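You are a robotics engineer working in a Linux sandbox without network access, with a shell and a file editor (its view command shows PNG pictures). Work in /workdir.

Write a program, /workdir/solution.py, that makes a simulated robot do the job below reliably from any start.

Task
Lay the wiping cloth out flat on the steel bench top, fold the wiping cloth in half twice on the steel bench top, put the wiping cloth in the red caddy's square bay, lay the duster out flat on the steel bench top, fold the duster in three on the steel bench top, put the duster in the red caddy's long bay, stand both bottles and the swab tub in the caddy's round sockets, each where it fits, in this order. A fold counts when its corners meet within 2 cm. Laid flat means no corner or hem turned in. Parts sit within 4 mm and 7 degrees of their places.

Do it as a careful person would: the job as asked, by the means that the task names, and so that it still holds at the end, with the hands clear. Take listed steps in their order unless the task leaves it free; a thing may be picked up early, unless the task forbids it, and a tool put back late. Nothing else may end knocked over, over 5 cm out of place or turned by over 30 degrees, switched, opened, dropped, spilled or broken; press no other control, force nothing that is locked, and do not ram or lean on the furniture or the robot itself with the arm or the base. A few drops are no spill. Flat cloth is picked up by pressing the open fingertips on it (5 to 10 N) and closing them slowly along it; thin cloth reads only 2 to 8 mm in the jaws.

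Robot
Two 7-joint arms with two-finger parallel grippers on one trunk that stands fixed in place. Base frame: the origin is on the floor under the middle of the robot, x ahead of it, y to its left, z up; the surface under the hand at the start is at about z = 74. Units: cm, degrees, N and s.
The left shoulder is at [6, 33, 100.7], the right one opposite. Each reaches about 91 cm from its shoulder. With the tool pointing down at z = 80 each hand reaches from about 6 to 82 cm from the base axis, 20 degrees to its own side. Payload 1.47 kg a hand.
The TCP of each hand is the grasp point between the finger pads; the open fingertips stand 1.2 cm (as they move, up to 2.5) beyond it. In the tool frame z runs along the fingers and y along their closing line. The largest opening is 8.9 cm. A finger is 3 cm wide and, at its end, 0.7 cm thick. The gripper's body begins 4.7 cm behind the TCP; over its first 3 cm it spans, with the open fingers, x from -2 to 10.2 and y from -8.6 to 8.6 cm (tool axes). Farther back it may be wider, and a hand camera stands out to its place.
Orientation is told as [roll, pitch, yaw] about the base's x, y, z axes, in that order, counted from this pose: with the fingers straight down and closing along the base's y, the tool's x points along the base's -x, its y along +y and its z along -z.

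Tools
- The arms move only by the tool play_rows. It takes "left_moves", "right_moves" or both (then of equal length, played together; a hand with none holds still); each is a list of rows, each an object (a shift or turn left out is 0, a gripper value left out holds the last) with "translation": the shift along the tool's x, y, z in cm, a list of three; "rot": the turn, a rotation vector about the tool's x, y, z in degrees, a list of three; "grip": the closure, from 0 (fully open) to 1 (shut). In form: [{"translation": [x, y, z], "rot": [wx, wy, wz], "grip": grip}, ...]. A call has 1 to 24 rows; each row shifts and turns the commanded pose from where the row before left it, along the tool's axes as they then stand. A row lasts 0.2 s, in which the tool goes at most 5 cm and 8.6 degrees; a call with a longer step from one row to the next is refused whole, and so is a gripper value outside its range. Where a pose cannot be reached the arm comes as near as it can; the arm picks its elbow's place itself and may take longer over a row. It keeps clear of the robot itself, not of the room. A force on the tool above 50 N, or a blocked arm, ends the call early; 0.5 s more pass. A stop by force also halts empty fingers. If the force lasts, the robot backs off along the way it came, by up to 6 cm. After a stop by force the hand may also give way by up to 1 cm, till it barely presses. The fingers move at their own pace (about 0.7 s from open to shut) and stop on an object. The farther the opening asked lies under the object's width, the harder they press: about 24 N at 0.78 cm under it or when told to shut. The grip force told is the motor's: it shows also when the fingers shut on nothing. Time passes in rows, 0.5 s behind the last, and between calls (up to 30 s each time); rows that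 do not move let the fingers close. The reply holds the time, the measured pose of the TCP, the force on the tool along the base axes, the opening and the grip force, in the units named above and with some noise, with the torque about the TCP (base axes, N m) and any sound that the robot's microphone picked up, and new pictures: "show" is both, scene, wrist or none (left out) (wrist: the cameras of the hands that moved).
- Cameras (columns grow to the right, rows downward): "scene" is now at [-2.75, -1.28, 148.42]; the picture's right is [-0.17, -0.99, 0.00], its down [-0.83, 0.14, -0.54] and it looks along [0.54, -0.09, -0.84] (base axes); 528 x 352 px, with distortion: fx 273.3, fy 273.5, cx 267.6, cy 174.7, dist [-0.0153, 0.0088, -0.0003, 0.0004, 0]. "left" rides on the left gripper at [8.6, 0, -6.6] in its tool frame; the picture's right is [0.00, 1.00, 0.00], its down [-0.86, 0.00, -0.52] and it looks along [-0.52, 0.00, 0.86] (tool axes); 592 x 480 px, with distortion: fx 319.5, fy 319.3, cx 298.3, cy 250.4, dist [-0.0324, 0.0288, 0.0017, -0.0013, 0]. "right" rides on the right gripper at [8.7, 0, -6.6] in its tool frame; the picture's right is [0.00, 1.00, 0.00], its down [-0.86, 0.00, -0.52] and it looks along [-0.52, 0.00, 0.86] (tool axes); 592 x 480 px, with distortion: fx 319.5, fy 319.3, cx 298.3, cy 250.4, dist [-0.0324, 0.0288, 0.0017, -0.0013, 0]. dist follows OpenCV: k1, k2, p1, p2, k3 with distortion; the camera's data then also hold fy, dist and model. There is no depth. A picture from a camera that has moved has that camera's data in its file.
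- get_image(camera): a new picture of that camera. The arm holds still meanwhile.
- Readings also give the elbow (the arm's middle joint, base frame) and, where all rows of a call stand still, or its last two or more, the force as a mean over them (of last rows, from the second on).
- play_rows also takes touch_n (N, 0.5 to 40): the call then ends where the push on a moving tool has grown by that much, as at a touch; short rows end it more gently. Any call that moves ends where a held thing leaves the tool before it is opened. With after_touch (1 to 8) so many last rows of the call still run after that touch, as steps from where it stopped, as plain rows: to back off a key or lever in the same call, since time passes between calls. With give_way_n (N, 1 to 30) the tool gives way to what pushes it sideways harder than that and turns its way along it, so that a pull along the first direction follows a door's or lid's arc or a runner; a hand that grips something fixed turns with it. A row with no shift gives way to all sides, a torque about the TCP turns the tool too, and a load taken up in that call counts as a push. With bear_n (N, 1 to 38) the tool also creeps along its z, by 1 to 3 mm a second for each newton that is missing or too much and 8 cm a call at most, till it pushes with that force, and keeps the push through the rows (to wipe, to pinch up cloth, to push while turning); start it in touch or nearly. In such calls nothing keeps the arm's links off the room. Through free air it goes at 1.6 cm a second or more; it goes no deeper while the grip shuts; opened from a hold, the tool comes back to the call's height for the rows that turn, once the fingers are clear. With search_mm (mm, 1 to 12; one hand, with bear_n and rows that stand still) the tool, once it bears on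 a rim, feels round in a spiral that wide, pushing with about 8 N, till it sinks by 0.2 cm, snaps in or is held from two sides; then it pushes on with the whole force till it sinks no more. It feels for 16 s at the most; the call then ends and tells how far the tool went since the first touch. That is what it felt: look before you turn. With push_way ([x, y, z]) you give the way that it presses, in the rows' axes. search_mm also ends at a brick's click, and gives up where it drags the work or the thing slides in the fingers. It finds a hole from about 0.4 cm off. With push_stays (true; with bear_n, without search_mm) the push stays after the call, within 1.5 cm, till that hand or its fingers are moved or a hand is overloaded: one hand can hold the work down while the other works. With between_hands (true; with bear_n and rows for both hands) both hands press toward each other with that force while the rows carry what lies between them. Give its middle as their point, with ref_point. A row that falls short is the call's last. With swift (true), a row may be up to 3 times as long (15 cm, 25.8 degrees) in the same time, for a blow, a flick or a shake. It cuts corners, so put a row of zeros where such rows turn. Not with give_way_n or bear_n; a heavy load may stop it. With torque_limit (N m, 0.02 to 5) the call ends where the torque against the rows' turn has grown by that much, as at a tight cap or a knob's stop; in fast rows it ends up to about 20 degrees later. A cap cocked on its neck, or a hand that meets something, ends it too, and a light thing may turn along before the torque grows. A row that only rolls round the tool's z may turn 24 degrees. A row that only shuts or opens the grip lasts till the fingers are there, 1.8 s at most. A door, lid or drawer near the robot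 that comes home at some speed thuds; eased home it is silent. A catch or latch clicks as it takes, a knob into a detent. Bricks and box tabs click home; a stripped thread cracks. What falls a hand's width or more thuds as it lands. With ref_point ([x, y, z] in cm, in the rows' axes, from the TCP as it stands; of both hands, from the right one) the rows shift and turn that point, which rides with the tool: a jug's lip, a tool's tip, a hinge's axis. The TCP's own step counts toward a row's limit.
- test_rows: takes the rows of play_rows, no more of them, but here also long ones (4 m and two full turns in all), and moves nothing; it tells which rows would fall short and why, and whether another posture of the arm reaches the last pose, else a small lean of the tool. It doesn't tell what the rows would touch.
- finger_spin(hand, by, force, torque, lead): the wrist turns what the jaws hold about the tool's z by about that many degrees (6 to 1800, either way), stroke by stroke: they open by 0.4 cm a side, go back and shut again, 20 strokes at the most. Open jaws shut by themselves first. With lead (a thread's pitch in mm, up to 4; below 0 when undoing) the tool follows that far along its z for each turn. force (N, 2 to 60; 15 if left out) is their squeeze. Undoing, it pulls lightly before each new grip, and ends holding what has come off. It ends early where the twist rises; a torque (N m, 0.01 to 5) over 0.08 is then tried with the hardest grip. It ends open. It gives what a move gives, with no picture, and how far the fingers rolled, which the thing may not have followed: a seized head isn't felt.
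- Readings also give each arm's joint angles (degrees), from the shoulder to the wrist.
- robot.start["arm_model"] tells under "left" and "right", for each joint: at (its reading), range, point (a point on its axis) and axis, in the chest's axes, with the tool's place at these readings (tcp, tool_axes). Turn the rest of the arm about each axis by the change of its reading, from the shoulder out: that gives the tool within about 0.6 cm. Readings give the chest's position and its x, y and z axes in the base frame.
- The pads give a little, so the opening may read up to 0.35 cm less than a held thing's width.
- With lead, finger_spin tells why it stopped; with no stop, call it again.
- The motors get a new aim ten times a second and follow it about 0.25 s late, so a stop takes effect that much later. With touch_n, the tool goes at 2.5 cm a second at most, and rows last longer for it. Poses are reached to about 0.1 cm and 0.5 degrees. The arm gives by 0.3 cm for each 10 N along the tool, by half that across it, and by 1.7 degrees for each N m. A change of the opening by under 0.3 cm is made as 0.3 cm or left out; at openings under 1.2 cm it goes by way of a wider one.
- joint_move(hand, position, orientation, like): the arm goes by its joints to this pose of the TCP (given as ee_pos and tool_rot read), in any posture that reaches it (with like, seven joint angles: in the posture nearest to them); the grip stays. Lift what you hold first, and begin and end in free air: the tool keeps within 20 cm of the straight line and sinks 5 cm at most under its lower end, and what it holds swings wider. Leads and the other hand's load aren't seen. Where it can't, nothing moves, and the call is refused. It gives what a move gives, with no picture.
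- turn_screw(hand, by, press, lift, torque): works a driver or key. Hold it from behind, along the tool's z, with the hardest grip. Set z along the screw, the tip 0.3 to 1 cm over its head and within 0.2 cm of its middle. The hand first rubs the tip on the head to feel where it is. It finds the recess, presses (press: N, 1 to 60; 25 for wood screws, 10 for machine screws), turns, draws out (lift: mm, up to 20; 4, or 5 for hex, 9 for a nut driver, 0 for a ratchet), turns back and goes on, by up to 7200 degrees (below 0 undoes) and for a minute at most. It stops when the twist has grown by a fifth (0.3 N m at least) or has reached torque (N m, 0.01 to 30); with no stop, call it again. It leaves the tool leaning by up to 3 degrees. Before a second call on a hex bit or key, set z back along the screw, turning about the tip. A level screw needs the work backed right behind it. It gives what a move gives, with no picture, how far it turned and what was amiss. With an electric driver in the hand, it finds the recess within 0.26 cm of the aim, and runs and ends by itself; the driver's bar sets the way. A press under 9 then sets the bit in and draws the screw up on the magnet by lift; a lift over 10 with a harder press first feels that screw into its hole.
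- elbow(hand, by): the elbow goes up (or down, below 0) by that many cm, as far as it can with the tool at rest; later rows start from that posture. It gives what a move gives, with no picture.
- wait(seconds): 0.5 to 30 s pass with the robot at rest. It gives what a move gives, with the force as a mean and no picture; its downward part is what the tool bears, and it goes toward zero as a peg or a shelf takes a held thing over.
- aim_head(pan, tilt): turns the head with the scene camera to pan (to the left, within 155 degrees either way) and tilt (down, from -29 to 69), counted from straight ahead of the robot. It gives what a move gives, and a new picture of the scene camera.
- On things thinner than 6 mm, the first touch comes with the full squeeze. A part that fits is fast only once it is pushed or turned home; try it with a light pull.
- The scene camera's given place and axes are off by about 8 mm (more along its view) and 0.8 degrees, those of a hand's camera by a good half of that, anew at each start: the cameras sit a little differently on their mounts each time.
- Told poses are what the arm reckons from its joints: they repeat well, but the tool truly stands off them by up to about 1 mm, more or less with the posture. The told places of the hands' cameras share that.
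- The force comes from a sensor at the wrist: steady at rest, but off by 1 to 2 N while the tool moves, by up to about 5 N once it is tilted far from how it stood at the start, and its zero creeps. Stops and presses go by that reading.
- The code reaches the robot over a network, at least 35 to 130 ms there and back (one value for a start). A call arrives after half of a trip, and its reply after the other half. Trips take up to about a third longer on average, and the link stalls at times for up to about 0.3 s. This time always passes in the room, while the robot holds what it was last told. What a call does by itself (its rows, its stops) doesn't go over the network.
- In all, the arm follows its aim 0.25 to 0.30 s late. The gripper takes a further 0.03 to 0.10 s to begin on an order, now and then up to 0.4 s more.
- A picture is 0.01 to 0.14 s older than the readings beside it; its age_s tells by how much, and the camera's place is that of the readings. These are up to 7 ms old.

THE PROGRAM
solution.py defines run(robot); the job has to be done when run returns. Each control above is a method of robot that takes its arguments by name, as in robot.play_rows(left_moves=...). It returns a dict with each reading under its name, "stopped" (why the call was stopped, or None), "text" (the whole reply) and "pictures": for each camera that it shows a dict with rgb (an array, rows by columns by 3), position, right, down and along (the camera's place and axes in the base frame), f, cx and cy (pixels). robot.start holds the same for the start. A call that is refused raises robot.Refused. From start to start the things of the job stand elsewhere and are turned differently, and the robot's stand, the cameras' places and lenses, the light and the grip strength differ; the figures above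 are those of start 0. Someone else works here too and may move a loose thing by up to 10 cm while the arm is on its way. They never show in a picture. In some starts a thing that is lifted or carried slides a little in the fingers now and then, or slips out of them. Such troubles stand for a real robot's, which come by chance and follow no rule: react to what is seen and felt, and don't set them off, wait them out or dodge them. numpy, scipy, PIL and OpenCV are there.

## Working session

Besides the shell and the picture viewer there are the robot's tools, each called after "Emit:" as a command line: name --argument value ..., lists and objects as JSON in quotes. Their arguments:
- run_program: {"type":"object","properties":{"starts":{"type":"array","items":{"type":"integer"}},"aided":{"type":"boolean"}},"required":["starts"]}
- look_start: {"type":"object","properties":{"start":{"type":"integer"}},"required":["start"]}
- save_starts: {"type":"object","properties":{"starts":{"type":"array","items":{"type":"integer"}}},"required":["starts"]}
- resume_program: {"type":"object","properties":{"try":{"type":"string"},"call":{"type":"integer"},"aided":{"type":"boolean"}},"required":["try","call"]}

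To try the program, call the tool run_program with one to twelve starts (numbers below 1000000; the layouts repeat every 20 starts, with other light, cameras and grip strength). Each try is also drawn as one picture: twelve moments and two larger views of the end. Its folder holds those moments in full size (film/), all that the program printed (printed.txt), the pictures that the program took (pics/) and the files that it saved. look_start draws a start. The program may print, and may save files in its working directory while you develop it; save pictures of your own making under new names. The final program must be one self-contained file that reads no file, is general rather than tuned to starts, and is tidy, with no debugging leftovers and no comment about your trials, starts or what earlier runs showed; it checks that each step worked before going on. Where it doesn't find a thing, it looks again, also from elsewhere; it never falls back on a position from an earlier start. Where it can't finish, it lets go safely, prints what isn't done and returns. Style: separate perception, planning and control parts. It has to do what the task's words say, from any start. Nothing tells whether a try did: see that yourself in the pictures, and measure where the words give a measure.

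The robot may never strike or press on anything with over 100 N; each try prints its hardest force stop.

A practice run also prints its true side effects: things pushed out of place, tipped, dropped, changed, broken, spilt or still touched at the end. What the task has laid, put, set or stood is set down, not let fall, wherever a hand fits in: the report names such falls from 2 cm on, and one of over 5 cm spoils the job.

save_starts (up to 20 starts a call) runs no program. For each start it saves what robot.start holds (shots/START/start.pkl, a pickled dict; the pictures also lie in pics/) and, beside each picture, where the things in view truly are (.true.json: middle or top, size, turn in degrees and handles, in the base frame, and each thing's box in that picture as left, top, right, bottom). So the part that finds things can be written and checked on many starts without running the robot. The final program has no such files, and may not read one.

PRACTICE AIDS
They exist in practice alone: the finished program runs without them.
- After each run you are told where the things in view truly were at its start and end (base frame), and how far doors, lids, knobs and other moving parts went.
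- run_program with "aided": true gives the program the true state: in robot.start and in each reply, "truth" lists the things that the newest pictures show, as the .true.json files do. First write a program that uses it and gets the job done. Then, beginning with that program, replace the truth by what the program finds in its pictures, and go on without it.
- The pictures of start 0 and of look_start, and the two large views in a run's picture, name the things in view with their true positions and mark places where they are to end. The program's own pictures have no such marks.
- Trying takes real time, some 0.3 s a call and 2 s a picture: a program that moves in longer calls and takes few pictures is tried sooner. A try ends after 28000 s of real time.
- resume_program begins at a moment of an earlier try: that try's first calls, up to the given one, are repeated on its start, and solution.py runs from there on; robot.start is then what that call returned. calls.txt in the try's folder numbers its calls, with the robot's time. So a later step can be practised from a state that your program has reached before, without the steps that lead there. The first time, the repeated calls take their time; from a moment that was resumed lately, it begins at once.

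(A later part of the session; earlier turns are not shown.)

```bash
cd /workdir && cat src/a_head.py src/j_cloth.py
```

```text
"""Flatten, fold and stow two cloths, then stand two bottles and a tub in the caddy.

Perception turns pictures into outlines and places, planning picks grips and paths,
control moves the arms, and the job strings them together. Units: cm, degrees, N, s.
"""
import contextlib
import functools
import itertools
import math
import re
from dataclasses import dataclass, field, replace

import cv2
import numpy as np
from scipy.ndimage import map_coordinates
from scipy.optimize import least_squares, minimize
from scipy.spatial.transform import Rotation

HANDS = ("left", "right")
TABLE = 74.0
RIM = TABLE + 3.0
CADDY_FLOOR = TABLE + 0.4
CADDY_FOOT = TABLE + 0.75


class Trouble(Exception):
    """A step did not work."""


class Setback(Trouble):
    """A step went wrong in a way that doing it again makes good; the hands are empty."""


class OutOfTime(Exception):
    """The job has to be given up."""


def unit(v):
    return np.asarray(v, float) / max(np.linalg.norm(v), 1e-9)


def apart(a, b):
    return float(np.linalg.norm(np.asarray(a, float) - b))


def at(xy, z):
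    return np.array([xy[0], xy[1], z], float)


def heading(v):
    return math.degrees(math.atan2(v[1], v[0]))


def toward(angle):
    return np.array([math.cos(math.radians(angle)), math.sin(math.radians(angle))])


def across(v):
    return np.array([-v[1], v[0]], float)


def wrap(angle, about=0.0, period=360.0):
    return (angle - about + period / 2) % period - period / 2 + about



class ClothWork:
    """Flattens, folds and stows one cloth."""

    def __init__(self, arms, place, cloth):
        self.arms, self.place, self.cloth = arms, place, cloth
        self.whereabouts = self.doubted = None
        self.released, self.misses, self.peeled = [], 0, False

    def put_away(self):
        """Lay the cloth flat, fold it and put it in its bay; begin anew where a fold doesn't hold."""
        for _ in range(5):
            with contextlib.suppress(Setback):
                return self.stow(self.fold(*self.lay_flat()))
        raise Trouble(f"the {self.cloth.name} doesn't stay folded")

    def fold(self, patch, quad):
        raise NotImplementedError

    def see(self, height=50.0):
        """The whole cloth, seen from above."""
        arms, place = self.arms, self.place
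        for attempt in range(6):
            if self.whereabouts is None:
                patch = find_patch(arms.look("scene"), self.cloth.colour, place.bench, 1.0)
                self.whereabouts = (place.centre, place.caddy.middle)[attempt % 2] if patch is None else patch.middle
            hand, other = HANDS if self.whereabouts[1] > place.centre[1] - 20 else HANDS[::-1]
            yaw = (270, 180, 180, 120)[2 * (hand == "right") + attempt // 2 % 2]
            arms.travel({hand: view_pose(hand, self.whereabouts, yaw, height), other: place.rest(other)})
            patch = find_patch(arms.look(hand), self.cloth.colour, place.bench, 0.2 if hand == "left" else 0.9)
            self.whereabouts = None if patch is None else patch.box()[0]
            if patch is not None and patch.whole:
                return patch
            height = min(height + 5, 55)
        raise Trouble(f"the {self.cloth.name} is not in view")

    def see_from_right(self, patch):
        """The cloth as the right hand sees it from the other side, where a raised corner can't pass for a flat one."""
        arms = self.arms
        arms.travel({"left": self.place.rest("left"), "right": view_pose("right", patch.middle, 90, 50.0)})
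        other = find_patch(arms.look("right"), self.cloth.colour, self.place.bench)
        return other if other is not None and other.whole else patch

    def approach(self, grips, patch):
        """Bring the hands over their grips. Tells whether the cloth still lies as it was seen."""
        waiting = {hand: self.place.rest(hand) for hand in HANDS if hand not in grips}
        self.arms.travel({**waiting, **{hand: pose.raised_to(TABLE + 9) for hand, pose in grips.items()}})
        hand = next(iter(grips))
        seen_twice = self.doubted is not None and apart(self.doubted, patch.middle) < 0.8
        unmoved = seen_twice or lies_as_seen(patch, self.arms.look(hand), self.cloth.colour, grips[hand].xy)
        self.doubted = None if unmoved else patch.middle
        return unmoved

    def carry(self, waypoints, **options):
        """Move with the cloth. Where that fails or a hand loses it, lay it down and give the step up."""
        hands = list(waypoints[0])
        stopped = "the cloth slipped" if not self.arms.hold_cloth(hands) else self.arms.follow(waypoints, **options)
        if stopped or not self.arms.hold_cloth(hands):
            self.put_down(hands)
            raise Setback(f"the {self.cloth.name} had to be put down: {stopped or 'it slipped'}")

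    def put_down(self, hands):
        """Lay whatever these hands still hold on the free bench top."""
        arms, centre = self.arms, self.place.centre
        holding = [hand for hand in hands if arms.hold_cloth([hand])]
        self.whereabouts, self.released = None, []
        if len(holding) == 1 and arms.pose(holding[0]).tip[2] > TABLE + 6:
            hand = holding[0]
            other = HANDS[hand == "left"]
            arms.follow([{other: aside(other, arms.pose(other)).but(gap=WIDEST)}])
            way, yaw = toward(90 if hand == "left" else -90), arms.pose(hand).yaw
            path = drawing_path(centre + 11 * way, way, self.cloth.side, 2.0)
            arms.follow([{hand: Pose(point, yaw)} for point in [at(arms.pose(hand).xy, path[0][2])] + path], step=3)
        elif holding:
            arms.follow([carried(arms.poses(holding), at(centre, arms.pose(holding[0]).tip[2])),
                         carried(arms.poses(holding), at(centre + [8, 0], TABLE + 1.0))] if len(holding) == 2 else
                        [{holding[0]: arms.pose(holding[0]).moved(up=-0.1)}], step=3)
        if holding:
            arms.let_go(holding, 5.0)

    def move_aside(self):
        """Slide the cloth off the free part of the bench top."""
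        bench, centre = self.place.bench, self.place.centre
        for _ in range(5):
            patch = self.see(42.0)
            if np.hypot(*(patch.outline - centre).T).min() > 26:
                return
            self.slide_to(patch, np.array([bench.near + 36, bench.left - 14]))
        raise Trouble(f"the {self.cloth.name} can't be moved out of the way")

    def slide_to(self, patch, spot):
        """Push the cloth to a spot by the part of it that goes first."""
        shift = spot - patch.middle
        shift *= min(1.0, 28 / apart(shift, 0))
        inner = patch.inner_places(2.5)
        lead = inner[np.argmax((inner - patch.middle) @ unit(shift) - 0.5 * np.abs((inner - patch.middle) @ across(unit(shift))))]
        if self.push(patch, lead, shift, 4.0):
            self.whereabouts = patch.middle + shift

    def push(self, patch, spot, shift, force):
        """Press on a spot of the cloth and push it along. Tells whether that was done."""
        for hand in HANDS:
            grips = easiest_grips({hand: [pose for pose in pinch_poses(hand, spot, shift, 1.5)
                                          if in_reach(hand, pose.moved(shift, up=3))]})
            if grips:
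                if not self.approach(grips, patch):
                    return False
                self.arms.slide(hand, grips[hand], shift, force)
                return True
        raise Trouble(f"the {self.cloth.name} is out of reach")

    def lay_flat(self):
        """Spread and smooth the cloth until it lies flat. Returns its patch and quad."""
        cloth, stroked, stale, widest, last = self.cloth, [], 0, 0.0, 10.0
        for attempt in range(36):
            patch, rounds = self.see(), len(stroked) // 2
            tolerance = 0.62 + 0.08 * rounds + 0.02 * attempt
            if unevenness(patch, cloth) < tolerance:
                other = self.see_from_right(patch)
                if unevenness(other, cloth) >= tolerance:
                    patch = other
                elif apart(patch.middle, self.place.centre) < 12:
                    return patch, fit_quad(patch)
            off, quad = unevenness(patch, cloth), fit_quad(patch)
            stale = 0 if patch.area > 1.08 * widest else stale + 1
            widest = max(widest, patch.area)
            gaining = rounds < 2 or (rounds < 6 and off < max(last - 0.25, 1.3))
            smoothing = tolerance <= off < 6 and gaining and plan_smoothing(patch, quad, cloth, stroked)
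            doubled = 0.38 < patch.area / cloth.side ** 2 < 0.56 and not self.peeled and peeling_stroke(patch)
            last, self.peeled = off, bool(doubled)
            if self.place.caddy.gap(patch.outline).min() < 0.5:
                self.fetch(patch)
            elif smoothing:
                stroked += self.smooth(patch, *smoothing)
                continue
            elif doubled:
                self.push(patch, *doubled, 2.5)
            elif stale > 3 and patch.area < 0.6 * cloth.side ** 2:
                self.shake_loose(patch, attempt)
                stale, widest = 0, 0.0
            else:
                with contextlib.suppress(Setback):
                    self.open_further(patch, quad, flip=bool(stroked))
            stroked = []
        raise Trouble(f"the {cloth.name} doesn't lie flat")

    def smooth(self, patch, strokes, poses):
        """Stroke two corners outward. Returns the corners that were stroked."""
        if not self.approach(poses, patch):
            return []
        self.arms.smooth(poses, {hand: stroke.way for hand, stroke in strokes.items()},
                         {hand: stroke.gap for hand, stroke in strokes.items()}, 7.0, pull=0.6)
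        return [stroke.corner for stroke in strokes.values()]

    def open_further(self, patch, quad, flip):
        centre, pairs = self.place.centre, ranked_pairs(patch, quad, self.cloth, self.released)
        astray = apart(patch.middle, centre) > 10
        for worth, a, b in pairs:
            if worth < (0.7 if astray else 0.0) * pairs[0][0] or astray and patch.area < 0.28 * self.cloth.side ** 2:
                break
            plan = plan_spread(patch, a, b, centre, TIP_NIPS[self.misses % len(TIP_NIPS)], flip)
            if plan:
                return self.spread(plan) if self.approach(plan.grips, patch) else None
        return self.slide_to(patch, centre) if astray else self.shake_loose(patch, 0)

    def spread(self, plan):
        """Pinch two tips, let the cloth hang between them and draw it out over the bench."""
        arms, centre, side = self.arms, self.place.centre, self.cloth.side
        if not arms.pinch(plan.grips, plan.nip.force, slack=0.8,
                          shifts={hand: inward * plan.nip.shift for hand, inward in plan.inward.items()}):
            arms.unpinch_tips(plan.outward(arms.poses()))
            self.misses += 1
            return
        self.misses, self.whereabouts = 0, centre
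        held, line = arms.poses(), toward(LAY_HEADING + 90)
        swing = wrap(heading(line) - heading(held["left"].xy - held["right"].xy))
        span = np.clip(apart(held["left"].xy, held["right"].xy) - 0.8, 10.5, side - 3)
        yaws = {hand: pose.yaw + swing for hand, pose in held.items()}
        self.carry([{hand: pose.moved(up=14) for hand, pose in held.items()},
                    carried(held, at(centre, TABLE + 19), swing / 2),
                    side_by_side(at(centre, TABLE + 20), line, span, yaws)], step=2.6)
        span = arms.tauten(side - 4.2)
        for share in (1.0, 0.6, 0.3, 0.0):
            yaws = {hand: pose.yaw + swing + share * (plan.turns[hand] - swing) for hand, pose in held.items()}
            if hands_room(side_by_side(at(centre, TABLE), line, span, yaws)) > 1.5:
                break
        hang = side - 1.5
        path = [side_by_side(point, line, span, yaws)
                for point in drawing_path(centre + plan.way * (hang / 2 - 1.5), plan.way, hang, 6.5)]
        self.carry([side_by_side(at(centre, TABLE + hang), line, span, yaws), *path[:1] * 4], step=3)
        self.carry(path[1:], step=2.2)
        self.released = [pose.xy for pose in arms.poses().values()]
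        if plan.flip:
            arms.sweep_free(HANDS, 4.5 * plan.way)
        else:
            arms.unpinch_tips(plan.outward(arms.poses()))

    def shake_loose(self, patch, choice):
        """Lift the top layer alone near a tip, so that folds fall out, and lay the cloth down again."""
        tips = find_tips(patch)
        for tip in tips[choice % max(len(tips), 1):] + tips:
            grips = easiest_grips({"left": pinch_poses("left", tip.place + 4.0 * tip.inward, tip.inward, 4.0)})
            if grips:
                if self.approach(grips, patch):
                    if self.arms.pinch(grips, 7.0, TABLE + 0.5):
                        self.arms.rise(["left"], 28.0)
                    self.put_down(["left"])
                return
        self.slide_to(patch, self.place.centre + [1, 0])

    def fetch(self, patch):
        """Take the cloth out of or off the caddy and lay it on the free bench top."""
        arms, caddy = self.arms, self.place.caddy
        grips = easiest_grips({"right": pinch_poses("right", spot_between_walls(patch, caddy), toward(caddy.turn), 4.5)})
        if grips is None:
            raise Trouble(f"the {self.cloth.name} is out of reach")
        arms.travel({"left": self.place.rest("left"), "right": grips["right"].raised_to(RIM + 4)})
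        if arms.pinch(grips, 9.0, arms.feel_down("right", TABLE + 0.3)) and arms.opening("right") < 2.5:
            arms.rise(["right"], self.cloth.side + 3)
            self.put_down(["right"])
        else:
            arms.let_go(["right"], 5.0)

    def take_by_line(self, patch, quad, share, way, layers):
        """Pinch a ridge along a fold line.

        Returns the line's middle, the way across it, the cloth's length that way and the width of the pinch."""
        arms = self.arms
        for nip in RIDGE_NIPS[layers]:
            first, second, way, length = fold_line(quad, share, way)
            grips = line_grips(first, second, nip)
            if grips is None:
                raise Setback(f"the fold line of the {self.cloth.name} is out of reach")
            if self.approach(grips, patch):
                arms.pinch(grips, nip.force, TABLE + 0.25 * layers)
                least = {"left": 0.35, "right": 0.27} if layers == 2 else dict.fromkeys(HANDS, 0.09)
                most = 0.8 if layers == 1 and nip is RIDGE_NIPS[1][0] else 2.0
                if all(least[hand] < arms.opening(hand) < most for hand in HANDS):
                    return (first + second) / 2, way, length, nip.gap
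                arms.unpinch(HANDS, nip.gap + 1.0, nip.force)
            patch = self.see()
            quad = fit_quad(patch)
            if quad is None:
                break
        raise Setback(f"the {self.cloth.name} can't be taken along its fold line")

    def see_folded(self, length, width):
        """The cloth and its quad, if it lies folded to this size."""
        patch = self.see(44.0)
        quad = fit_quad(patch)
        if fold_error(quad, length, width) > FOLD_TOLERANCE:
            raise Setback(f"the corners of the {self.cloth.name} don't meet")
        return patch, quad

    def stow(self, patch):
        """Put the folded cloth in its bay."""
        place, bay = self.place, self.cloth.bay
        for _ in range(5):
            if place.caddy_has_moved():
                place.look_at_caddy()
            if place.caddy.gap(patch.outline).min() > 0.5:
                with contextlib.suppress(Setback):
                    self.lay_in_bay(patch)
            elif place.caddy.beyond(bay, patch.outline).max() < 2.5:
                self.nudge_into_bay(patch)
            else:
                break
            patch = self.see_folded(*self.cloth.folded)[0]
            if self.is_in_bay(patch):
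                return
        raise Setback(f"the {self.cloth.name} doesn't lie in the {bay.name}")

    def is_in_bay(self, patch):
        return self.place.caddy.beyond(self.cloth.bay, patch.outline).max() < 0.4

    def lay_in_bay(self, patch):
        """Take the folded cloth by its near edge, let it hang and lay it into its bay."""
        arms, place, nip = self.arms, self.place, self.cloth.lip
        grips, out, hang = plan_stow(fit_quad(patch), self.cloth, place.caddy)
        if not self.approach(grips, patch):
            return
        if not arms.pinch(grips, nip.force, TABLE + 0.7, dict.fromkeys(grips, -nip.shift * out)):
            return arms.let_go(list(grips), 3.0)
        held, way = arms.poses(grips), toward(place.caddy.turn + 180)
        middle, swing = np.mean([pose.xy for pose in held.values()], axis=0), wrap(heading(way) - heading(out))
        path = path_into_bay(place.caddy, self.cloth, hang)
        self.carry([carried(held, at(middle - 0.3 * hang * out, TABLE + 0.6 * hang)),
                    carried(held, at(middle - 0.7 * hang * out, path[0][2]))], step=1.5)
        self.carry([carried(held, path[0], swing)], step=2.0, turn=4)
        self.whereabouts = place.caddy.place(self.cloth.bay.middle)
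        if place.caddy_has_moved():
            path, self.whereabouts = drawing_path(place.centre + way * hang / 2, way, hang, 4.0, TABLE + 0.3), place.centre
        self.carry([carried(held, point, swing) for point in path[:1] * 4 + path[1:]], step=1.2)
        arms.let_go(list(grips), 3.0)

    def nudge_into_bay(self, patch):
        """Push a cloth that rests on a wall of its bay toward the bay's middle."""
        caddy, middle = self.place.caddy, patch.box()[0]
        shift = caddy.place(self.cloth.bay.middle) - middle
        grips = easiest_grips({"right": pinch_poses("right", middle + unit(shift), toward(caddy.turn), 1.5)})
        if grips and self.approach(grips, patch):
            self.arms.slide("right", grips["right"], shift, top=CADDY_FLOOR + 1.0)


class WipingClothWork(ClothWork):

    def fold(self, patch, quad):
        side = self.cloth.side
        self.halve(patch, quad, toward(LAY_HEADING - 90), 1)
        self.halve(*self.see_folded(side, side / 2), toward(LAY_HEADING + 180), 2)
        return self.see_folded(*self.cloth.folded)[0]

    def halve(self, patch, quad, way, layers):
        """Lift the cloth along its middle, so that the halves hang together, and lay them down."""
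        middle, now, length, gap = self.take_by_line(patch, quad, 0.5, way, layers)
        swing = wrap(heading(way) - heading(now))
        swing, way = (swing, way) if abs(swing) > 12 else (0.0, now)
        held, hang = self.arms.poses(), (length - gap) / 2
        start = self.place.centre - way * (hang / 2 + 5 - gap / 4)
        path = [(0, hang + 2.5)] * 6 + [(0.7, hang + 1.2), (2.5, hang - 0.5), (hang + 3, 1.2 + 0.3 * layers),
                                        (hang + 5, 0.5 + 0.3 * layers)]
        self.carry([carried(held, at(middle, TABLE + hang + 2.5))], step=1.6)
        self.carry([carried(held, at(start, TABLE + hang + 2.5), swing)], step=1.5, turn=3)
        self.carry([carried(held, at(start + way * along, TABLE + z), swing) for along, z in path], step=1.2)
        self.arms.let_go(HANDS, 3.5)
        self.whereabouts = self.place.centre


class DusterWork(ClothWork):

    def fold(self, patch, quad):
        """Lift the cloth along a third and carry that ridge over to the far hem."""
        middle, way, length, gap = self.take_by_line(patch, quad, 1 / 3, toward(LAY_HEADING - 90), 1)
        held, flap = self.arms.poses(), length / 3 - gap / 2
        hinge = middle + way * flap
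        path = [(flap * math.cos(angle), (flap + 0.6) * math.sin(angle) + 0.9)
                for angle in np.radians([150, 120, 100, 90, 90, 90, 75, 60, 45, 30, 15, 0])]
        self.carry([carried(held, at(hinge + way * along, TABLE + z)) for along, z in path], step=1.1)
        self.arms.let_go(HANDS, 3.5)
        self.whereabouts = middle + way * length / 2
        return self.see_folded(*self.cloth.folded)[0]
```

```bash
cd /workdir && cat src/g_clothplan.py
```

```text
@dataclass(frozen=True)
class Nip:
    """A way to pinch cloth: how far inside of its outline, how wide, how hard, how far the hand goes inward
    as it shuts, and by how much it leans so that the outer finger is the lower one."""
    inset: float
    gap: float
    force: float
    shift: float = 0.0
    tilt: float = 0.0


@dataclass(frozen=True)
class Cloth:
    """A square cloth, its size when folded, and the nip that then takes it by an edge."""
    name: str
    colour: str
    side: float
    folded: tuple
    lip: Nip
    bay: Bay


WIPING_CLOTH = Cloth("wiping cloth", "blue", 29.7, (14.85, 14.85), Nip(1.0, 4.0, 8.0, 2.0, 6.0), SQUARE_BAY)
DUSTER = Cloth("duster", "yellow", 26.9, (26.9, 9.0), Nip(1.0, 4.0, 8.0, 2.0, 6.0), LONG_BAY)
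TIP_NIPS = (Nip(1.4, 4.0, 8.0, 0.7), Nip(1.8, 5.0, 10.0, 0.7), Nip(2.2, 5.6, 13.0, 0.7))
RIDGE_NIPS = {1: (Nip(2.5, 4.5, 8.0), Nip(3.2, 4.5, 10.0), Nip(2.8, 5.2, 12.0)),
              2: (Nip(2.5, 4.6, 17.0), Nip(2.5, 5.0, 20.0), Nip(2.2, 5.4, 24.0), Nip(2.8, 5.0, 22.0))}
LAY_HEADING = 20.0
FOLD_TOLERANCE = 2.2


def work_centre(bench, caddy):
    """A free place on the bench top where the hands reach all corners of a cloth."""
    y = max(caddy.corners()[:, 1].max() + 25, 3.0)
    near_corner = np.array([0.0, y]) + 19.6 * toward(LAY_HEADING + 135) - SHOULDERS["left"][:2]
    clear_of_shoulder = math.sqrt(max((NEAREST + 0.5) ** 2 - near_corner[1] ** 2, 0)) - near_corner[0]
    return np.array([max(bench.near + 22, 44.0, clear_of_shoulder), y])


def unevenness(patch, cloth):
    """By how many cm a cloth is off lying flat; large where it isn't open."""
    quad = fit_quad(patch)
    if quad is None or patch.area < 0.74 * cloth.side ** 2:
        return 10.0
    return max(quad.dents.max(), 0.7 * (cloth.side - quad.sides.min()), quad.waviness, 0.4 * quad.skew)


def fold_error(quad, length, width):
    """By how many cm a folded cloth is off a rectangle of the size that it should have."""
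    if quad is None:
        return 10.0
    sides = np.roll(quad.sides, int(quad.sides[0] + quad.sides[2] < quad.sides[1] + quad.sides[3]))
    over = sides - [length, width, length, width]
    return max(1.2 * over.max(), -0.8 * over.min(), 0.8 * quad.dents.max(), 1.2 * quad.waviness, 0.7 * quad.skew)


def pinch_poses(hand, spot, direction, gap):
    """The poses in reach that pinch at a spot along a direction with both fingertips level."""
    yaw = closing_yaw(hand, spot, direction)
    poses = [Pose(at(spot, TABLE), yaw + half, lean * toward(yaw), gap)
             for half in (0, -180, 180) for lean in (0, 6, -6, 12, -12, 20, -20)]
    return [pose for pose in poses if wrist_strain(hand, pose) < 155 and in_reach(hand, pose.moved(up=9))]


def easiest_grips(choices, later=lambda hand, pose: pose):
    """One pose a hand from its choices, or None. `later` tells how the hand will stand at the end."""
    def effort(hand, pose):
        strain = wrist_strain(hand, later(hand, pose))
        return max(strain, wrist_strain(hand, pose)) + 8 * apart(pose.lean, 0) + 1000 * (strain > 163)

    options = [dict(zip(choices, poses)) for poses in itertools.product(*choices.values())]
    for effort_sum, k in sorted((sum(effort(*item) for item in poses.items()), k) for k, poses in enumerate(options)):
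        if effort_sum < 1000 and (len(choices) == 1 or hands_room(options[k]) > 1.6):
            return options[k]
    return None


def by_side(first, second, place=lambda thing: thing):
    """Two things, each for the hand on its side."""
    return dict(zip(HANDS, sorted((first, second), key=lambda thing: -place(thing)[1])))


@dataclass
class Spread:
    """Two grips with the ways from them into the cloth, the hands' turns in the air and the way they then draw.

    With `flip` the cloth comes to lie on its other face, so that what was tucked under shows on top."""
    nip: Nip
    inward: dict
    grips: dict
    turns: dict
    way: np.ndarray
    flip: bool

    def outward(self, poses):
        """The ways in which the pinched tips point when the hands stand like this."""
        return {hand: toward(heading(-self.inward[hand]) + pose.yaw - self.grips[hand].yaw) for hand, pose in poses.items()}


def rim_between(patch, a, b):
    steps = abs(a.index - b.index)
    return min(steps, len(patch.outline) - steps) * OUTLINE_STEP


def spread_choices(patch, quad, cloth):
    """Pairs of tips with how much they promise to open the cloth."""
    if quad is not None and patch.area > 0.72 * cloth.side ** 2:
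        tips = quad_tips(patch, quad)
        return [(a.quality * b.quality * math.exp(-abs(cloth.side - side) / 3), a, b)
                for a, b, side in zip(tips, tips[1:] + tips[:1], quad.sides)]
    choices = []
    for a, b in itertools.combinations(find_tips(patch), 2):
        span = apart(a.place, b.place) / cloth.side
        hem = abs(rim_between(patch, a, b) / cloth.side - 1) < 0.25
        fit = 0.5 if span > 1.04 else (1.0 if hem else 0.7) * min(1.0, 0.35 + span)
        choices.append(((0.1 + a.quality) * (0.1 + b.quality) * fit, a, b))
    return choices


def ranked_pairs(patch, quad, cloth, released):
    """Pairs of tips, best first. Taking the cloth again where it was just released gains little."""
    def worth(promise, a, b):
        again = sum(any(apart(tip.place, place) < 6 for place in released) for tip in (a, b))
        squarely = abs(unit(a.place - b.place) @ toward(LAY_HEADING + 90))
        return promise * (0.75 + 0.25 * squarely) * (1.0, 0.9, 0.15)[again]

    return sorted(((worth(*choice), *choice[1:]) for choice in spread_choices(patch, quad, cloth)),
                  key=lambda choice: -choice[0])


def plan_spread(patch, a, b, centre, nip, flip):
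    """How to spread a cloth by these two tips, or None where the hands can't take both."""
    tips = by_side(a, b, lambda tip: tip.place)
    spots = {hand: tip.place + nip.inset * tip.inward for hand, tip in tips.items()}
    line = unit(spots["left"] - spots["right"])
    if apart(*spots.values()) < 11.5 or line[1] < 0.2:
        return None
    ahead = toward(LAY_HEADING) * np.sign((patch.middle - a.place) @ across(line) + 1e-6)
    swing = LAY_HEADING + 90 - heading(line)
    out = {"left": toward(LAY_HEADING + 90), "right": toward(LAY_HEADING - 90)}
    turns = {hand: swing + wrap(heading(out[hand] * (-0.4 if flip else 1) + ahead) - heading(-tip.inward) - swing)
             for hand, tip in tips.items()}
    grips = easiest_grips({hand: pinch_poses(hand, spots[hand], tip.inward, nip.gap) for hand, tip in tips.items()},
                          lambda hand, pose: Pose(at(centre + 12 * out[hand], TABLE), pose.yaw + turns[hand]))
    inward = {hand: tip.inward for hand, tip in tips.items()}
    return Spread(nip, inward, grips, turns, -ahead if flip else ahead, flip) if grips else None


@dataclass
class Stroke:
    """Where a smoothing stroke for a corner begins, which way it goes and how far the hand opens for it."""
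    corner: np.ndarray
    start: np.ndarray
    way: np.ndarray
    gap: float
    need: float


def corner_strokes(patch, quad, cloth):
    """A stroke for each corner: out along the diagonal, or across a hem that is turned in there."""
    short = np.maximum(cloth.side - quad.sides, 0)
    along = [unit(quad.corners[(k + 1) % 4] - quad.corners[k]) for k in range(4)]

    def turned_in(k):
        band = [quad.corners[k] + s * along[k] + depth * across(along[k])
                for s in np.arange(2, quad.sides[k] - 2) for depth in np.arange(0.9, 5.0, 0.2)]
        return (short[k - 1] + short[(k + 1) % 4]) * (0.03 + patch.roughness(band))

    hem = max(range(4), key=turned_in)
    widths = {hem: (short[hem - 1], along[hem]), (hem + 1) % 4: (short[(hem + 1) % 4], -along[hem])}
    strokes = []
    for k, (corner, dent) in enumerate(zip(quad.corners, quad.dents)):
        width, inward = widths.get(k, (0.0, None))
        if width > 1.7:
            way = unit(-across(along[hem]) - 0.25 * inward)
            strokes.append(Stroke(corner, corner + 2.0 * inward - max(width + 2.7, 6.0) * way, way, 8.6, width ** 2))
        else:
            way, inset = unit(corner - quad.middle), float(np.clip(2 * dent + 2.2, 6.0, 9.0))
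            need = dent ** 2 + 0.25 * min(max(short[k], short[k - 1]), 1.7) ** 2
            strokes.append(Stroke(corner, corner - inset * way, way, min(inset + 1.0, 8.6), need))
    return strokes


def plan_smoothing(patch, quad, cloth, stroked):
    """Strokes and poses for the two neighbouring corners that need it most, or None.

    Corners that have been stroked before count for less."""
    def need(stroke):
        return stroke.need / (1 + sum(apart(stroke.corner, place) < 6 for place in stroked)) ** 2

    strokes = corner_strokes(patch, quad, cloth)
    for pair in sorted(zip(strokes, strokes[1:] + strokes[:1]), key=lambda pair: -sum(map(need, pair))):
        pair = by_side(*pair, lambda stroke: stroke.start)
        poses = easiest_grips({hand: pinch_poses(hand, stroke.start, stroke.way, 1.0) for hand, stroke in pair.items()})
        if poses:
            return pair, poses
    return None


def drawing_path(end, way, hang, drag, floor=TABLE):
    """Points along which cloth that hangs `hang` below the fingertips is laid down and drawn `drag` further."""
    start = end - way * (hang + drag)
    touch = min(1.5 + drag / 2, 5.0)
    return [at(start, floor + hang + 2.5), at(start + way * touch, floor + hang - 0.5),
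            at(end - way * 2.0, floor + 1.6), at(end, floor + 0.8)]


def fold_line(quad, share, way):
    """The line across a quad at a share of its sides that run nearest to `way`.

    Returns its two ends, the way that those sides truly run, and their length."""
    options = []
    for k in range(4):
        a, b, c, d = np.roll(quad.corners, k, 0)
        options.append((a + share * (d - a), b + share * (c - b), unit(d - a + c - b), (apart(a, d) + apart(b, c)) / 2))
    return max(options, key=lambda option: option[2] @ way)


def line_grips(first, second, nip):
    """Two grips on a fold line that close across it, or None."""
    line = unit(second - first)
    spots = by_side(first + nip.inset * line, second - nip.inset * line)
    return easiest_grips({hand: pinch_poses(hand, spot, across(line), nip.gap) for hand, spot in spots.items()})


def carried(held, middle, swing=0.0):
    """Hands moved as one, so that the point between their tips is at `middle`, and turned about it."""
    centre = np.mean([pose.tip for pose in held.values()], axis=0)
    turn = Rotation.from_euler("z", swing, degrees=True).as_matrix()
    return {hand: Pose(middle + turn @ (pose.tip - centre), pose.yaw + swing, turn[:2, :2] @ pose.lean)
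            for hand, pose in held.items()}


def plan_stow(quad, cloth, caddy):
    """Grips on the near edge of a folded cloth, the way out over that edge, and the length that hangs from them.

    A wide edge is taken by both hands, a narrow one by the right hand."""
    nip, target, way = cloth.lip, caddy.place(cloth.bay.middle), toward(caddy.turn + 180)
    first, second, out, length = fold_line(quad, 1.0, toward(LAY_HEADING + 180))
    line, edge = unit(second - first), (first + second) / 2
    spots = by_side(first + 2.5 * line, second - 2.5 * line) if cloth.folded[1] > 13 else {"right": edge}
    hang, swing = length - nip.inset - nip.gap / 2, wrap(heading(way) - heading(out))

    def there(hand, pose, along=0.0, up=0.0):
        side = (pose.xy - edge) @ across(out)
        return Pose(at(target + along * way + side * across(way), TABLE + up), pose.yaw + swing,
                    apart(pose.lean, 0) * toward(heading(pose.lean) + swing))

    def reaching(hand, poses):
        highest = [there(hand, pose, -length / 2, hang + 4) for pose in poses]
        lacking = [apart(within_reach(hand, pose).lean, pose.lean) for pose in highest]
        return [pose for pose, lean in zip(poses, lacking) if lean <= min(lacking) + 3]

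    grips = easiest_grips({hand: reaching(hand, [pose.but(lean=pose.lean - nip.tilt * out) for pose in
                                                 pinch_poses(hand, spot - nip.inset * out, out, nip.gap)])
                           for hand, spot in spots.items()}, there)
    if grips is None:
        raise Setback(f"the folded {cloth.name} is out of reach")
    return grips, out, hang


def path_into_bay(caddy, cloth, hang):
    """Points along which a hanging cloth first touches the far wall of its bay and is then drawn in over it."""
    middle, way = caddy.place(cloth.bay.middle), toward(caddy.turn + 180)
    start, end = middle - way * (cloth.bay.half[0] + 1.2), middle + way * (hang - cloth.folded[0] / 2 + 0.3)
    return [at(start - 1.5 * way, RIM + hang + 3.0), at(start, RIM + hang - 0.3),
            at(end - 2.5 * way, CADDY_FLOOR + 2.0), at(end, CADDY_FLOOR + 1.0)]


def peeling_stroke(patch):
    """For a cloth that lies folded corner to corner: a place on the upper corner and a shift that bares the lower one."""
    size, corners = cv2.minEnclosingTriangle(patch.outline.astype(np.float32)[:, None])
    apex, a, b = max((np.roll(corners[:, 0], k, 0) for k in range(3)), key=lambda three: apart(three[1], three[2]))
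    if patch.area < 0.8 * size:
        return None
    inward = unit((a + b) / 2 - apex)
    tip = patch.outline[np.argmin(patch.outline @ inward)]
    return tip + 3.0 * inward, 9.0 * inward


def spot_between_walls(patch, caddy):
    """A place on a cloth that lies in or on the caddy, with none of its walls under it."""
    places = patch.inner_places(2.0)[::7]
    room = np.max([caddy.gap(places)] + [-caddy.beyond(bay, places).max(1) for bay in (SQUARE_BAY, LONG_BAY)], axis=0)
    return places[np.argmax(np.minimum(room, 4.5) + 0.1 * patch.grid.read(patch.inside, places))]
```

```bash
cd /workdir && cat src/h_arms.py src/l_job.py
```

```text
# ================================================================ control

TIME_ALLOWED = 3000.0
SMALL_TURN = 30.0


class Arms:
    """Moves the two hands and takes pictures."""

    def __init__(self, robot):
        self.robot = robot
        self.readings = dict(robot.start)
        self.mounts = {}
        self.lane = (-41.0, 48.0)
        self.deadline = self.readings["time"] + TIME_ALLOWED

    def call(self, tool, **arguments):
        if self.readings["time"] > self.deadline:
            raise OutOfTime("the job takes too long")
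        try:
            reply = getattr(self.robot, tool)(**arguments)
        except self.robot.Refused as refusal:
            raise Trouble(f"{tool} was refused: {refusal}") from refusal
        self.readings.update(reply)
        return reply

    def look(self, camera):
        picture = self.call("get_image", camera=camera)["pictures"][camera]
        return View(picture, camera, self.mounts.get(camera, np.zeros(6)))

    def opening(self, hand):
        return self.readings[hand + "_grip_width"]

    def force(self, hand):
        return np.array(self.readings[hand + "_wrist_force"], float)

    def pose(self, hand):
        tcp = np.array(self.readings[hand + "_ee_pos"], float)
        turn = Rotation.from_euler("xyz", self.readings[hand + "_tool_rot"], degrees=True)
        along = turn.apply([0, 0, -1])
        lean = unit(along[:2]) * math.degrees(math.acos(min(1.0, -along[2])))
        level = Rotation.from_rotvec([-lean[1], lean[0], 0], degrees=True) * turn
        roll = self.readings[hand + "_joint angles"][6] * (1 if hand == "left" else -1)
        return Pose(tcp + FINGERTIP * along, wrap(heading(level.apply([1, 0, 0])), middle_yaw(hand, tcp) + roll), lean)

    def poses(self, hands=HANDS):
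        return {hand: self.pose(hand) for hand in hands}

    def play(self, rows, **options):
        return self.call("play_rows", **{hand + "_moves": moves for hand, moves in rows.items()}, **options)

    def rows(self, hand, path):
        rows, last = [], self.pose(hand)
        for pose in path:
            rows.append({"translation": (last.axes.T @ (pose.tcp - last.tcp)).tolist(),
                         "rot": Rotation.from_matrix(last.axes.T @ pose.axes).as_rotvec(degrees=True).tolist()})
            if pose.gap is not None:
                rows[-1]["grip"] = closure(pose.gap)
            last = pose
        return rows

    def follow(self, waypoints, step=4.2, turn=7.5, **options):
        """Move through waypoints (hand -> Pose) on straight lines. Returns why it was stopped, or None."""
        last, path = self.poses(waypoints[0]), []
        for goal in waypoints:
            goal = {hand: within_reach(hand, pose) for hand, pose in goal.items()}
            count = max(math.ceil(max(apart(goal[hand].tcp, last[hand].tcp) / step, 1,
                                      math.hypot(goal[hand].yaw - last[hand].yaw,
                                                 apart(goal[hand].lean, last[hand].lean)) / turn)) for hand in goal)
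            path += [{hand: last[hand].blend(goal[hand], (k + 1) / count) for hand in goal} for k in range(count)]
            last = goal
        for first in range(0, len(path), 24):
            part = path[first:first + 24]
            stopped = self.play({hand: self.rows(hand, [row[hand] for row in part]) for hand in last},
                                **options)["stopped"]
            if stopped:
                return stopped
            if any(apart(self.pose(hand).tip, pose.tip) > 1.5 for hand, pose in part[-1].items()):
                return "a hand fell short"
        return None

    def move(self, *waypoints, **options):
        stopped = self.follow(waypoints, **options)
        if stopped:
            raise Trouble(stopped)

    def elbow_out(self, hand):
        """How far the elbow stands sideways off the line from the shoulder to the hand."""
        shoulder = SHOULDERS[hand][:2]
        return abs(across(unit(self.pose(hand).xy - shoulder)) @ (self.readings[hand + "_elbow"][:2] - shoulder))

    def spin(self, yaws):
        """Turn hands on the spot by their joints, which also sets their elbows upright."""
        for hand, yaw in yaws.items():
            pose = self.pose(hand)
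            if abs(yaw - pose.yaw) > SMALL_TURN or self.elbow_out(hand) > 9:
                pose = pose.but(yaw=yaw)
                turn = Rotation.from_matrix(pose.axes @ np.diag([-1.0, 1.0, -1.0])).as_euler("xyz", degrees=True)
                self.call("joint_move", hand=hand, position=pose.tcp.tolist(), orientation=turn.tolist(),
                          like=upright_posture(hand, pose))

    def travel(self, goals):
        """Take hands up, over and down to their goals, keeping them off each other."""
        goals = {hand: within_reach(hand, pose) for hand, pose in goals.items()}
        if any(self.pose(hand).tip[2] < TRAVEL_HEIGHT - 1 for hand in goals):
            self.move({hand: pose.raised_to(max(pose.tip[2], TRAVEL_HEIGHT)) for hand, pose in self.poses(goals).items()})
        over = {hand: pose.raised_to(max(pose.tip[2], TRAVEL_HEIGHT)) for hand, pose in goals.items()}
        yaws = {hand: pose.yaw for hand, pose in goals.items()}
        turned = {hand: self.pose(hand).but(yaw=yaw) for hand, yaw in yaws.items()}
        unturned = {hand: pose.but(yaw=self.pose(hand).yaw) for hand, pose in over.items()}
        if not self._may_spin(turned) or not self._free([turned, over]):
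            there = self._free([unturned, over]) and all(wrist_strain(*item) < 165 for item in unturned.items())
            self.move(unturned if there else {hand: aside(hand, pose) for hand, pose in self.poses().items()})
        self.spin(yaws)
        self.move(over, goals)

    def _may_spin(self, turned):
        now = self.poses()
        spinning = [hand for hand, pose in turned.items() if abs(pose.yaw - now[hand].yaw) > SMALL_TURN]
        return not spinning or (apart(now["left"].xy, now["right"].xy) > 25 and all(
            self.lane[0] < now[hand].xy[1] < self.lane[1] and wrist_strain(hand, turned[hand]) < 165 for hand in spinning))

    def _free(self, waypoints):
        last = self.poses()
        for goal in waypoints:
            goal = {**last, **goal}
            for share in np.linspace(0.1, 1, 10):
                if hands_room({hand: last[hand].blend(goal[hand], share) for hand in HANDS}) < 0.5:
                    return False
            last = goal
        return True

    def open(self, hands, gap):
        self.play({hand: [{"grip": closure(gap)}] * 2 for hand in hands})

    def rise(self, hands, by=8.0):
        self.follow([{hand: pose.moved(up=by) for hand, pose in self.poses(hands).items()}], step=2.5)

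    def _onto_cloth(self, poses, top):
        self.follow([{hand: pose.raised_to(top + 0.4 - fingers_short(pose.gap or 0) + 0.025 * apart(pose.lean, 0))
                      for hand, pose in poses.items()}], step=3)

    def _bear(self, force, *phases):
        """Press on cloth. In each phase the fingers go through some openings while the hands shift evenly.

        The robot stops when cloth leaves the opening fingers; the remaining rows are then played on."""
        rows = {hand: [{}] * 3 for hand in phases[0]}
        for phase in phases:
            for hand, (gaps, shift) in phase.items():
                step = (self.pose(hand).axes.T @ at(np.divide(shift, len(gaps)), 0)).tolist()
                rows[hand] += [{"grip": closure(gap), "translation": step} for gap in gaps]
        for _ in range(3):
            stopped = self.play({hand: moves + [{}] * 2 for hand, moves in rows.items()}, bear_n=force)["stopped"]
            row = re.search(r"row (\d+).*left the tool", stopped or "")
            if not row:
                break
            rows = {hand: moves[int(row[1]) - 1:] for hand, moves in rows.items()}

    def pinch(self, grips, force, top=TABLE + 0.2, shifts=None, slack=0.0):
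        """Press the open fingertips on cloth and shut them along it. Tells whether every hand holds some."""
        self._onto_cloth(grips, top)
        self._bear(force, {hand: (np.linspace(pose.gap, 0, 7)[1:], (shifts or {}).get(hand, (0, 0)))
                           for hand, pose in grips.items()})
        for _ in range(3):
            before = {hand: self.opening(hand) for hand in grips}
            if max(before.values()) < 0.35:
                break
            self.play({hand: [{"grip": 1.0}] * 3 for hand in grips}, bear_n=3.0)
            if all(before[hand] - self.opening(hand) < 0.05 for hand in grips):
                break
        poses = self.poses(grips)
        middle = np.mean([pose.xy for pose in poses.values()], axis=0)
        self.follow([{hand: pose.moved(slack * unit(middle - pose.xy), up=1.5) for hand, pose in poses.items()}], step=0.8)
        return self.hold_cloth(grips)

    def hold_cloth(self, hands):
        return all(self.opening(hand) > 0.09 for hand in hands)

    def smooth(self, poses, outward, gaps, force, pull=0.0, top=TABLE + 0.1):
        """Hold cloth down with one finger and stroke it outward with the other by opening the hand to its gap.

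        Two hands first draw the cloth between them straight by `pull` each."""
        self._onto_cloth({hand: pose.but(lean=pose.lean + 1.2 * outward[hand]) for hand, pose in poses.items()}, top)
        middle = np.mean([pose.xy for pose in poses.values()], axis=0)
        begin = {hand: pose.gap or 0.0 for hand, pose in poses.items()}
        draw = {hand: ([begin[hand]] * 3, pull * unit(pose.xy - middle)) for hand, pose in poses.items()}
        stroke = {hand: (np.linspace(begin[hand], gaps[hand], 9)[1:], outward[hand] * (gaps[hand] - begin[hand]) / 2)
                  for hand in poses}
        self._bear(force, *([draw, stroke] if pull else [stroke]))
        self.rise(poses, 6.0)

    def unpinch(self, hands, gap, force=5.0, top=TABLE):
        """Let go by opening the fingers while they press on the cloth, which draws out the pinched ridge."""
        self._onto_cloth(self.poses(hands), top)
        self._bear(force, dict.fromkeys(hands, (np.linspace(0, gap, 7)[1:], (0, 0))))
        self.rise(hands)

    def unpinch_tips(self, outward):
        """Let go of pinched tips. The inner fingers draw the cloth back from them, so that they can't tip over
        and tuck under, and then take out the slack."""
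        self._onto_cloth(self.poses(outward), TABLE + 0.1)
        self._bear(5.0, *({hand: (gaps, shift * way) for hand, way in outward.items()}
                          for gaps, shift in ((np.linspace(0, 4.0, 7)[1:], -2.0), ([4.0] * 3, -2.0), ([4.0] * 6, 6.3))))
        self.rise(outward)

    def sweep_free(self, hands, shift):
        """Let go of a pinched ridge and brush it over."""
        self.open(hands, 3.0)
        self.follow([{hand: pose.moved(shift, up=-0.2) for hand, pose in self.poses(hands).items()}], step=1.0)
        self.rise(hands)

    def let_go(self, hands, gap):
        """Let go by opening the fingers where they are."""
        self.open(hands, gap)
        self.rise(hands)

    def feel_down(self, hand, z, force=3.0):
        """Lower a hand until it touches something, to z at the lowest. Returns the height of its tip."""
        self.follow([{hand: self.pose(hand).raised_to(z)}], step=0.3, touch_n=force)
        return self.pose(hand).tip[2]

    def slide(self, hand, grip, shift, force=4.0, top=TABLE + 0.5):
        """Press on a cloth and push it along."""
        self._onto_cloth({hand: grip}, top)
        self._bear(force, {hand: ([grip.gap] * min(19, math.ceil(apart(shift, 0) / 1.5) + 1), shift)})
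        self.rise([hand])

    def empty_hands(self):
        """Lower whatever the hands hold until it rests, and let go of it."""
        holding = [hand for hand in HANDS if self.opening(hand) > 0.09 and self.readings[hand + "_finger_force"] > 8]
        if len(holding) == 2:
            self.follow([{hand: pose.raised_to(TABLE + 4) for hand, pose in self.poses().items()}], step=0.5, touch_n=4.0)
        for hand in holding:
            self.feel_down(hand, TABLE + 1.0, 4.0)
            self.open([hand], min(self.opening(hand) + 3.0, WIDEST))
        self.follow([{hand: pose.raised_to(max(pose.tip[2], TRAVEL_HEIGHT)) for hand, pose in self.poses().items()}], step=2.5)

    def tauten(self, longest):
        """Draw the hands apart until the cloth between them is straight, or else to `longest`. Returns their distance."""
        line = unit(self.pose("left").xy - self.pose("right").xy)

        def span():
            return apart(self.pose("left").xy, self.pose("right").xy)

        def tension():
            return float((self.force("right") - self.force("left"))[:2] @ line) / 2

        def widen(by, **options):
            self.follow([{hand: self.pose(hand).moved(line * way * by / 2) for hand, way in zip(HANDS, (1, -1))}],
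                        **options)

        slack = tension()
        for _ in range(6):
            if span() > longest - 0.3 or not self.hold_cloth(HANDS):
                break
            widen(min(9.0, longest - span()), step=0.2, touch_n=2.2)
            if tension() - slack > 0.6:
                widen(-0.2)
                break
        return span()


def closure(gap):
    return float(np.clip(1 - gap / WIDEST, 0, 1))


def attempt(arms, action, times=3):
    """Do a step; after a trouble, empty the hands and go at it again."""
    for left in reversed(range(times)):
        try:
            return action()
        except Trouble:
            if not left:
                raise
            arms.empty_hands()


def run(robot):
    arms = Arms(robot)
    place = Workplace(arms)
    containers = ContainerWork(arms, place)
    wiping_cloth, duster = WipingClothWork(arms, place, WIPING_CLOTH), DusterWork(arms, place, DUSTER)
    steps = [("find the bench and the caddy", place.survey),
             ("stand the bottles and the tub out of the way", containers.clear_the_way),
             ("slide the duster out of the way", duster.move_aside),
             ("flatten, fold and stow the wiping cloth", wiping_cloth.put_away),
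             ("flatten, fold and stow the duster", duster.put_away)]
    steps += [(f"stand the {container.name} in its socket", functools.partial(containers.seat, container))
              for container in CONTAINERS]
    try:
        while steps:
            attempt(arms, steps[0][1])
            del steps[0]
    except (Trouble, OutOfTime) as trouble:
        print(f"Stopped: {trouble}. Not done: {'; '.join(name for name, _ in steps)}.")
    arms.deadline = math.inf
    with contextlib.suppress(Trouble):
        arms.empty_hands()
        if place.centre is not None:
            arms.travel({hand: place.rest(hand) for hand in HANDS})
```

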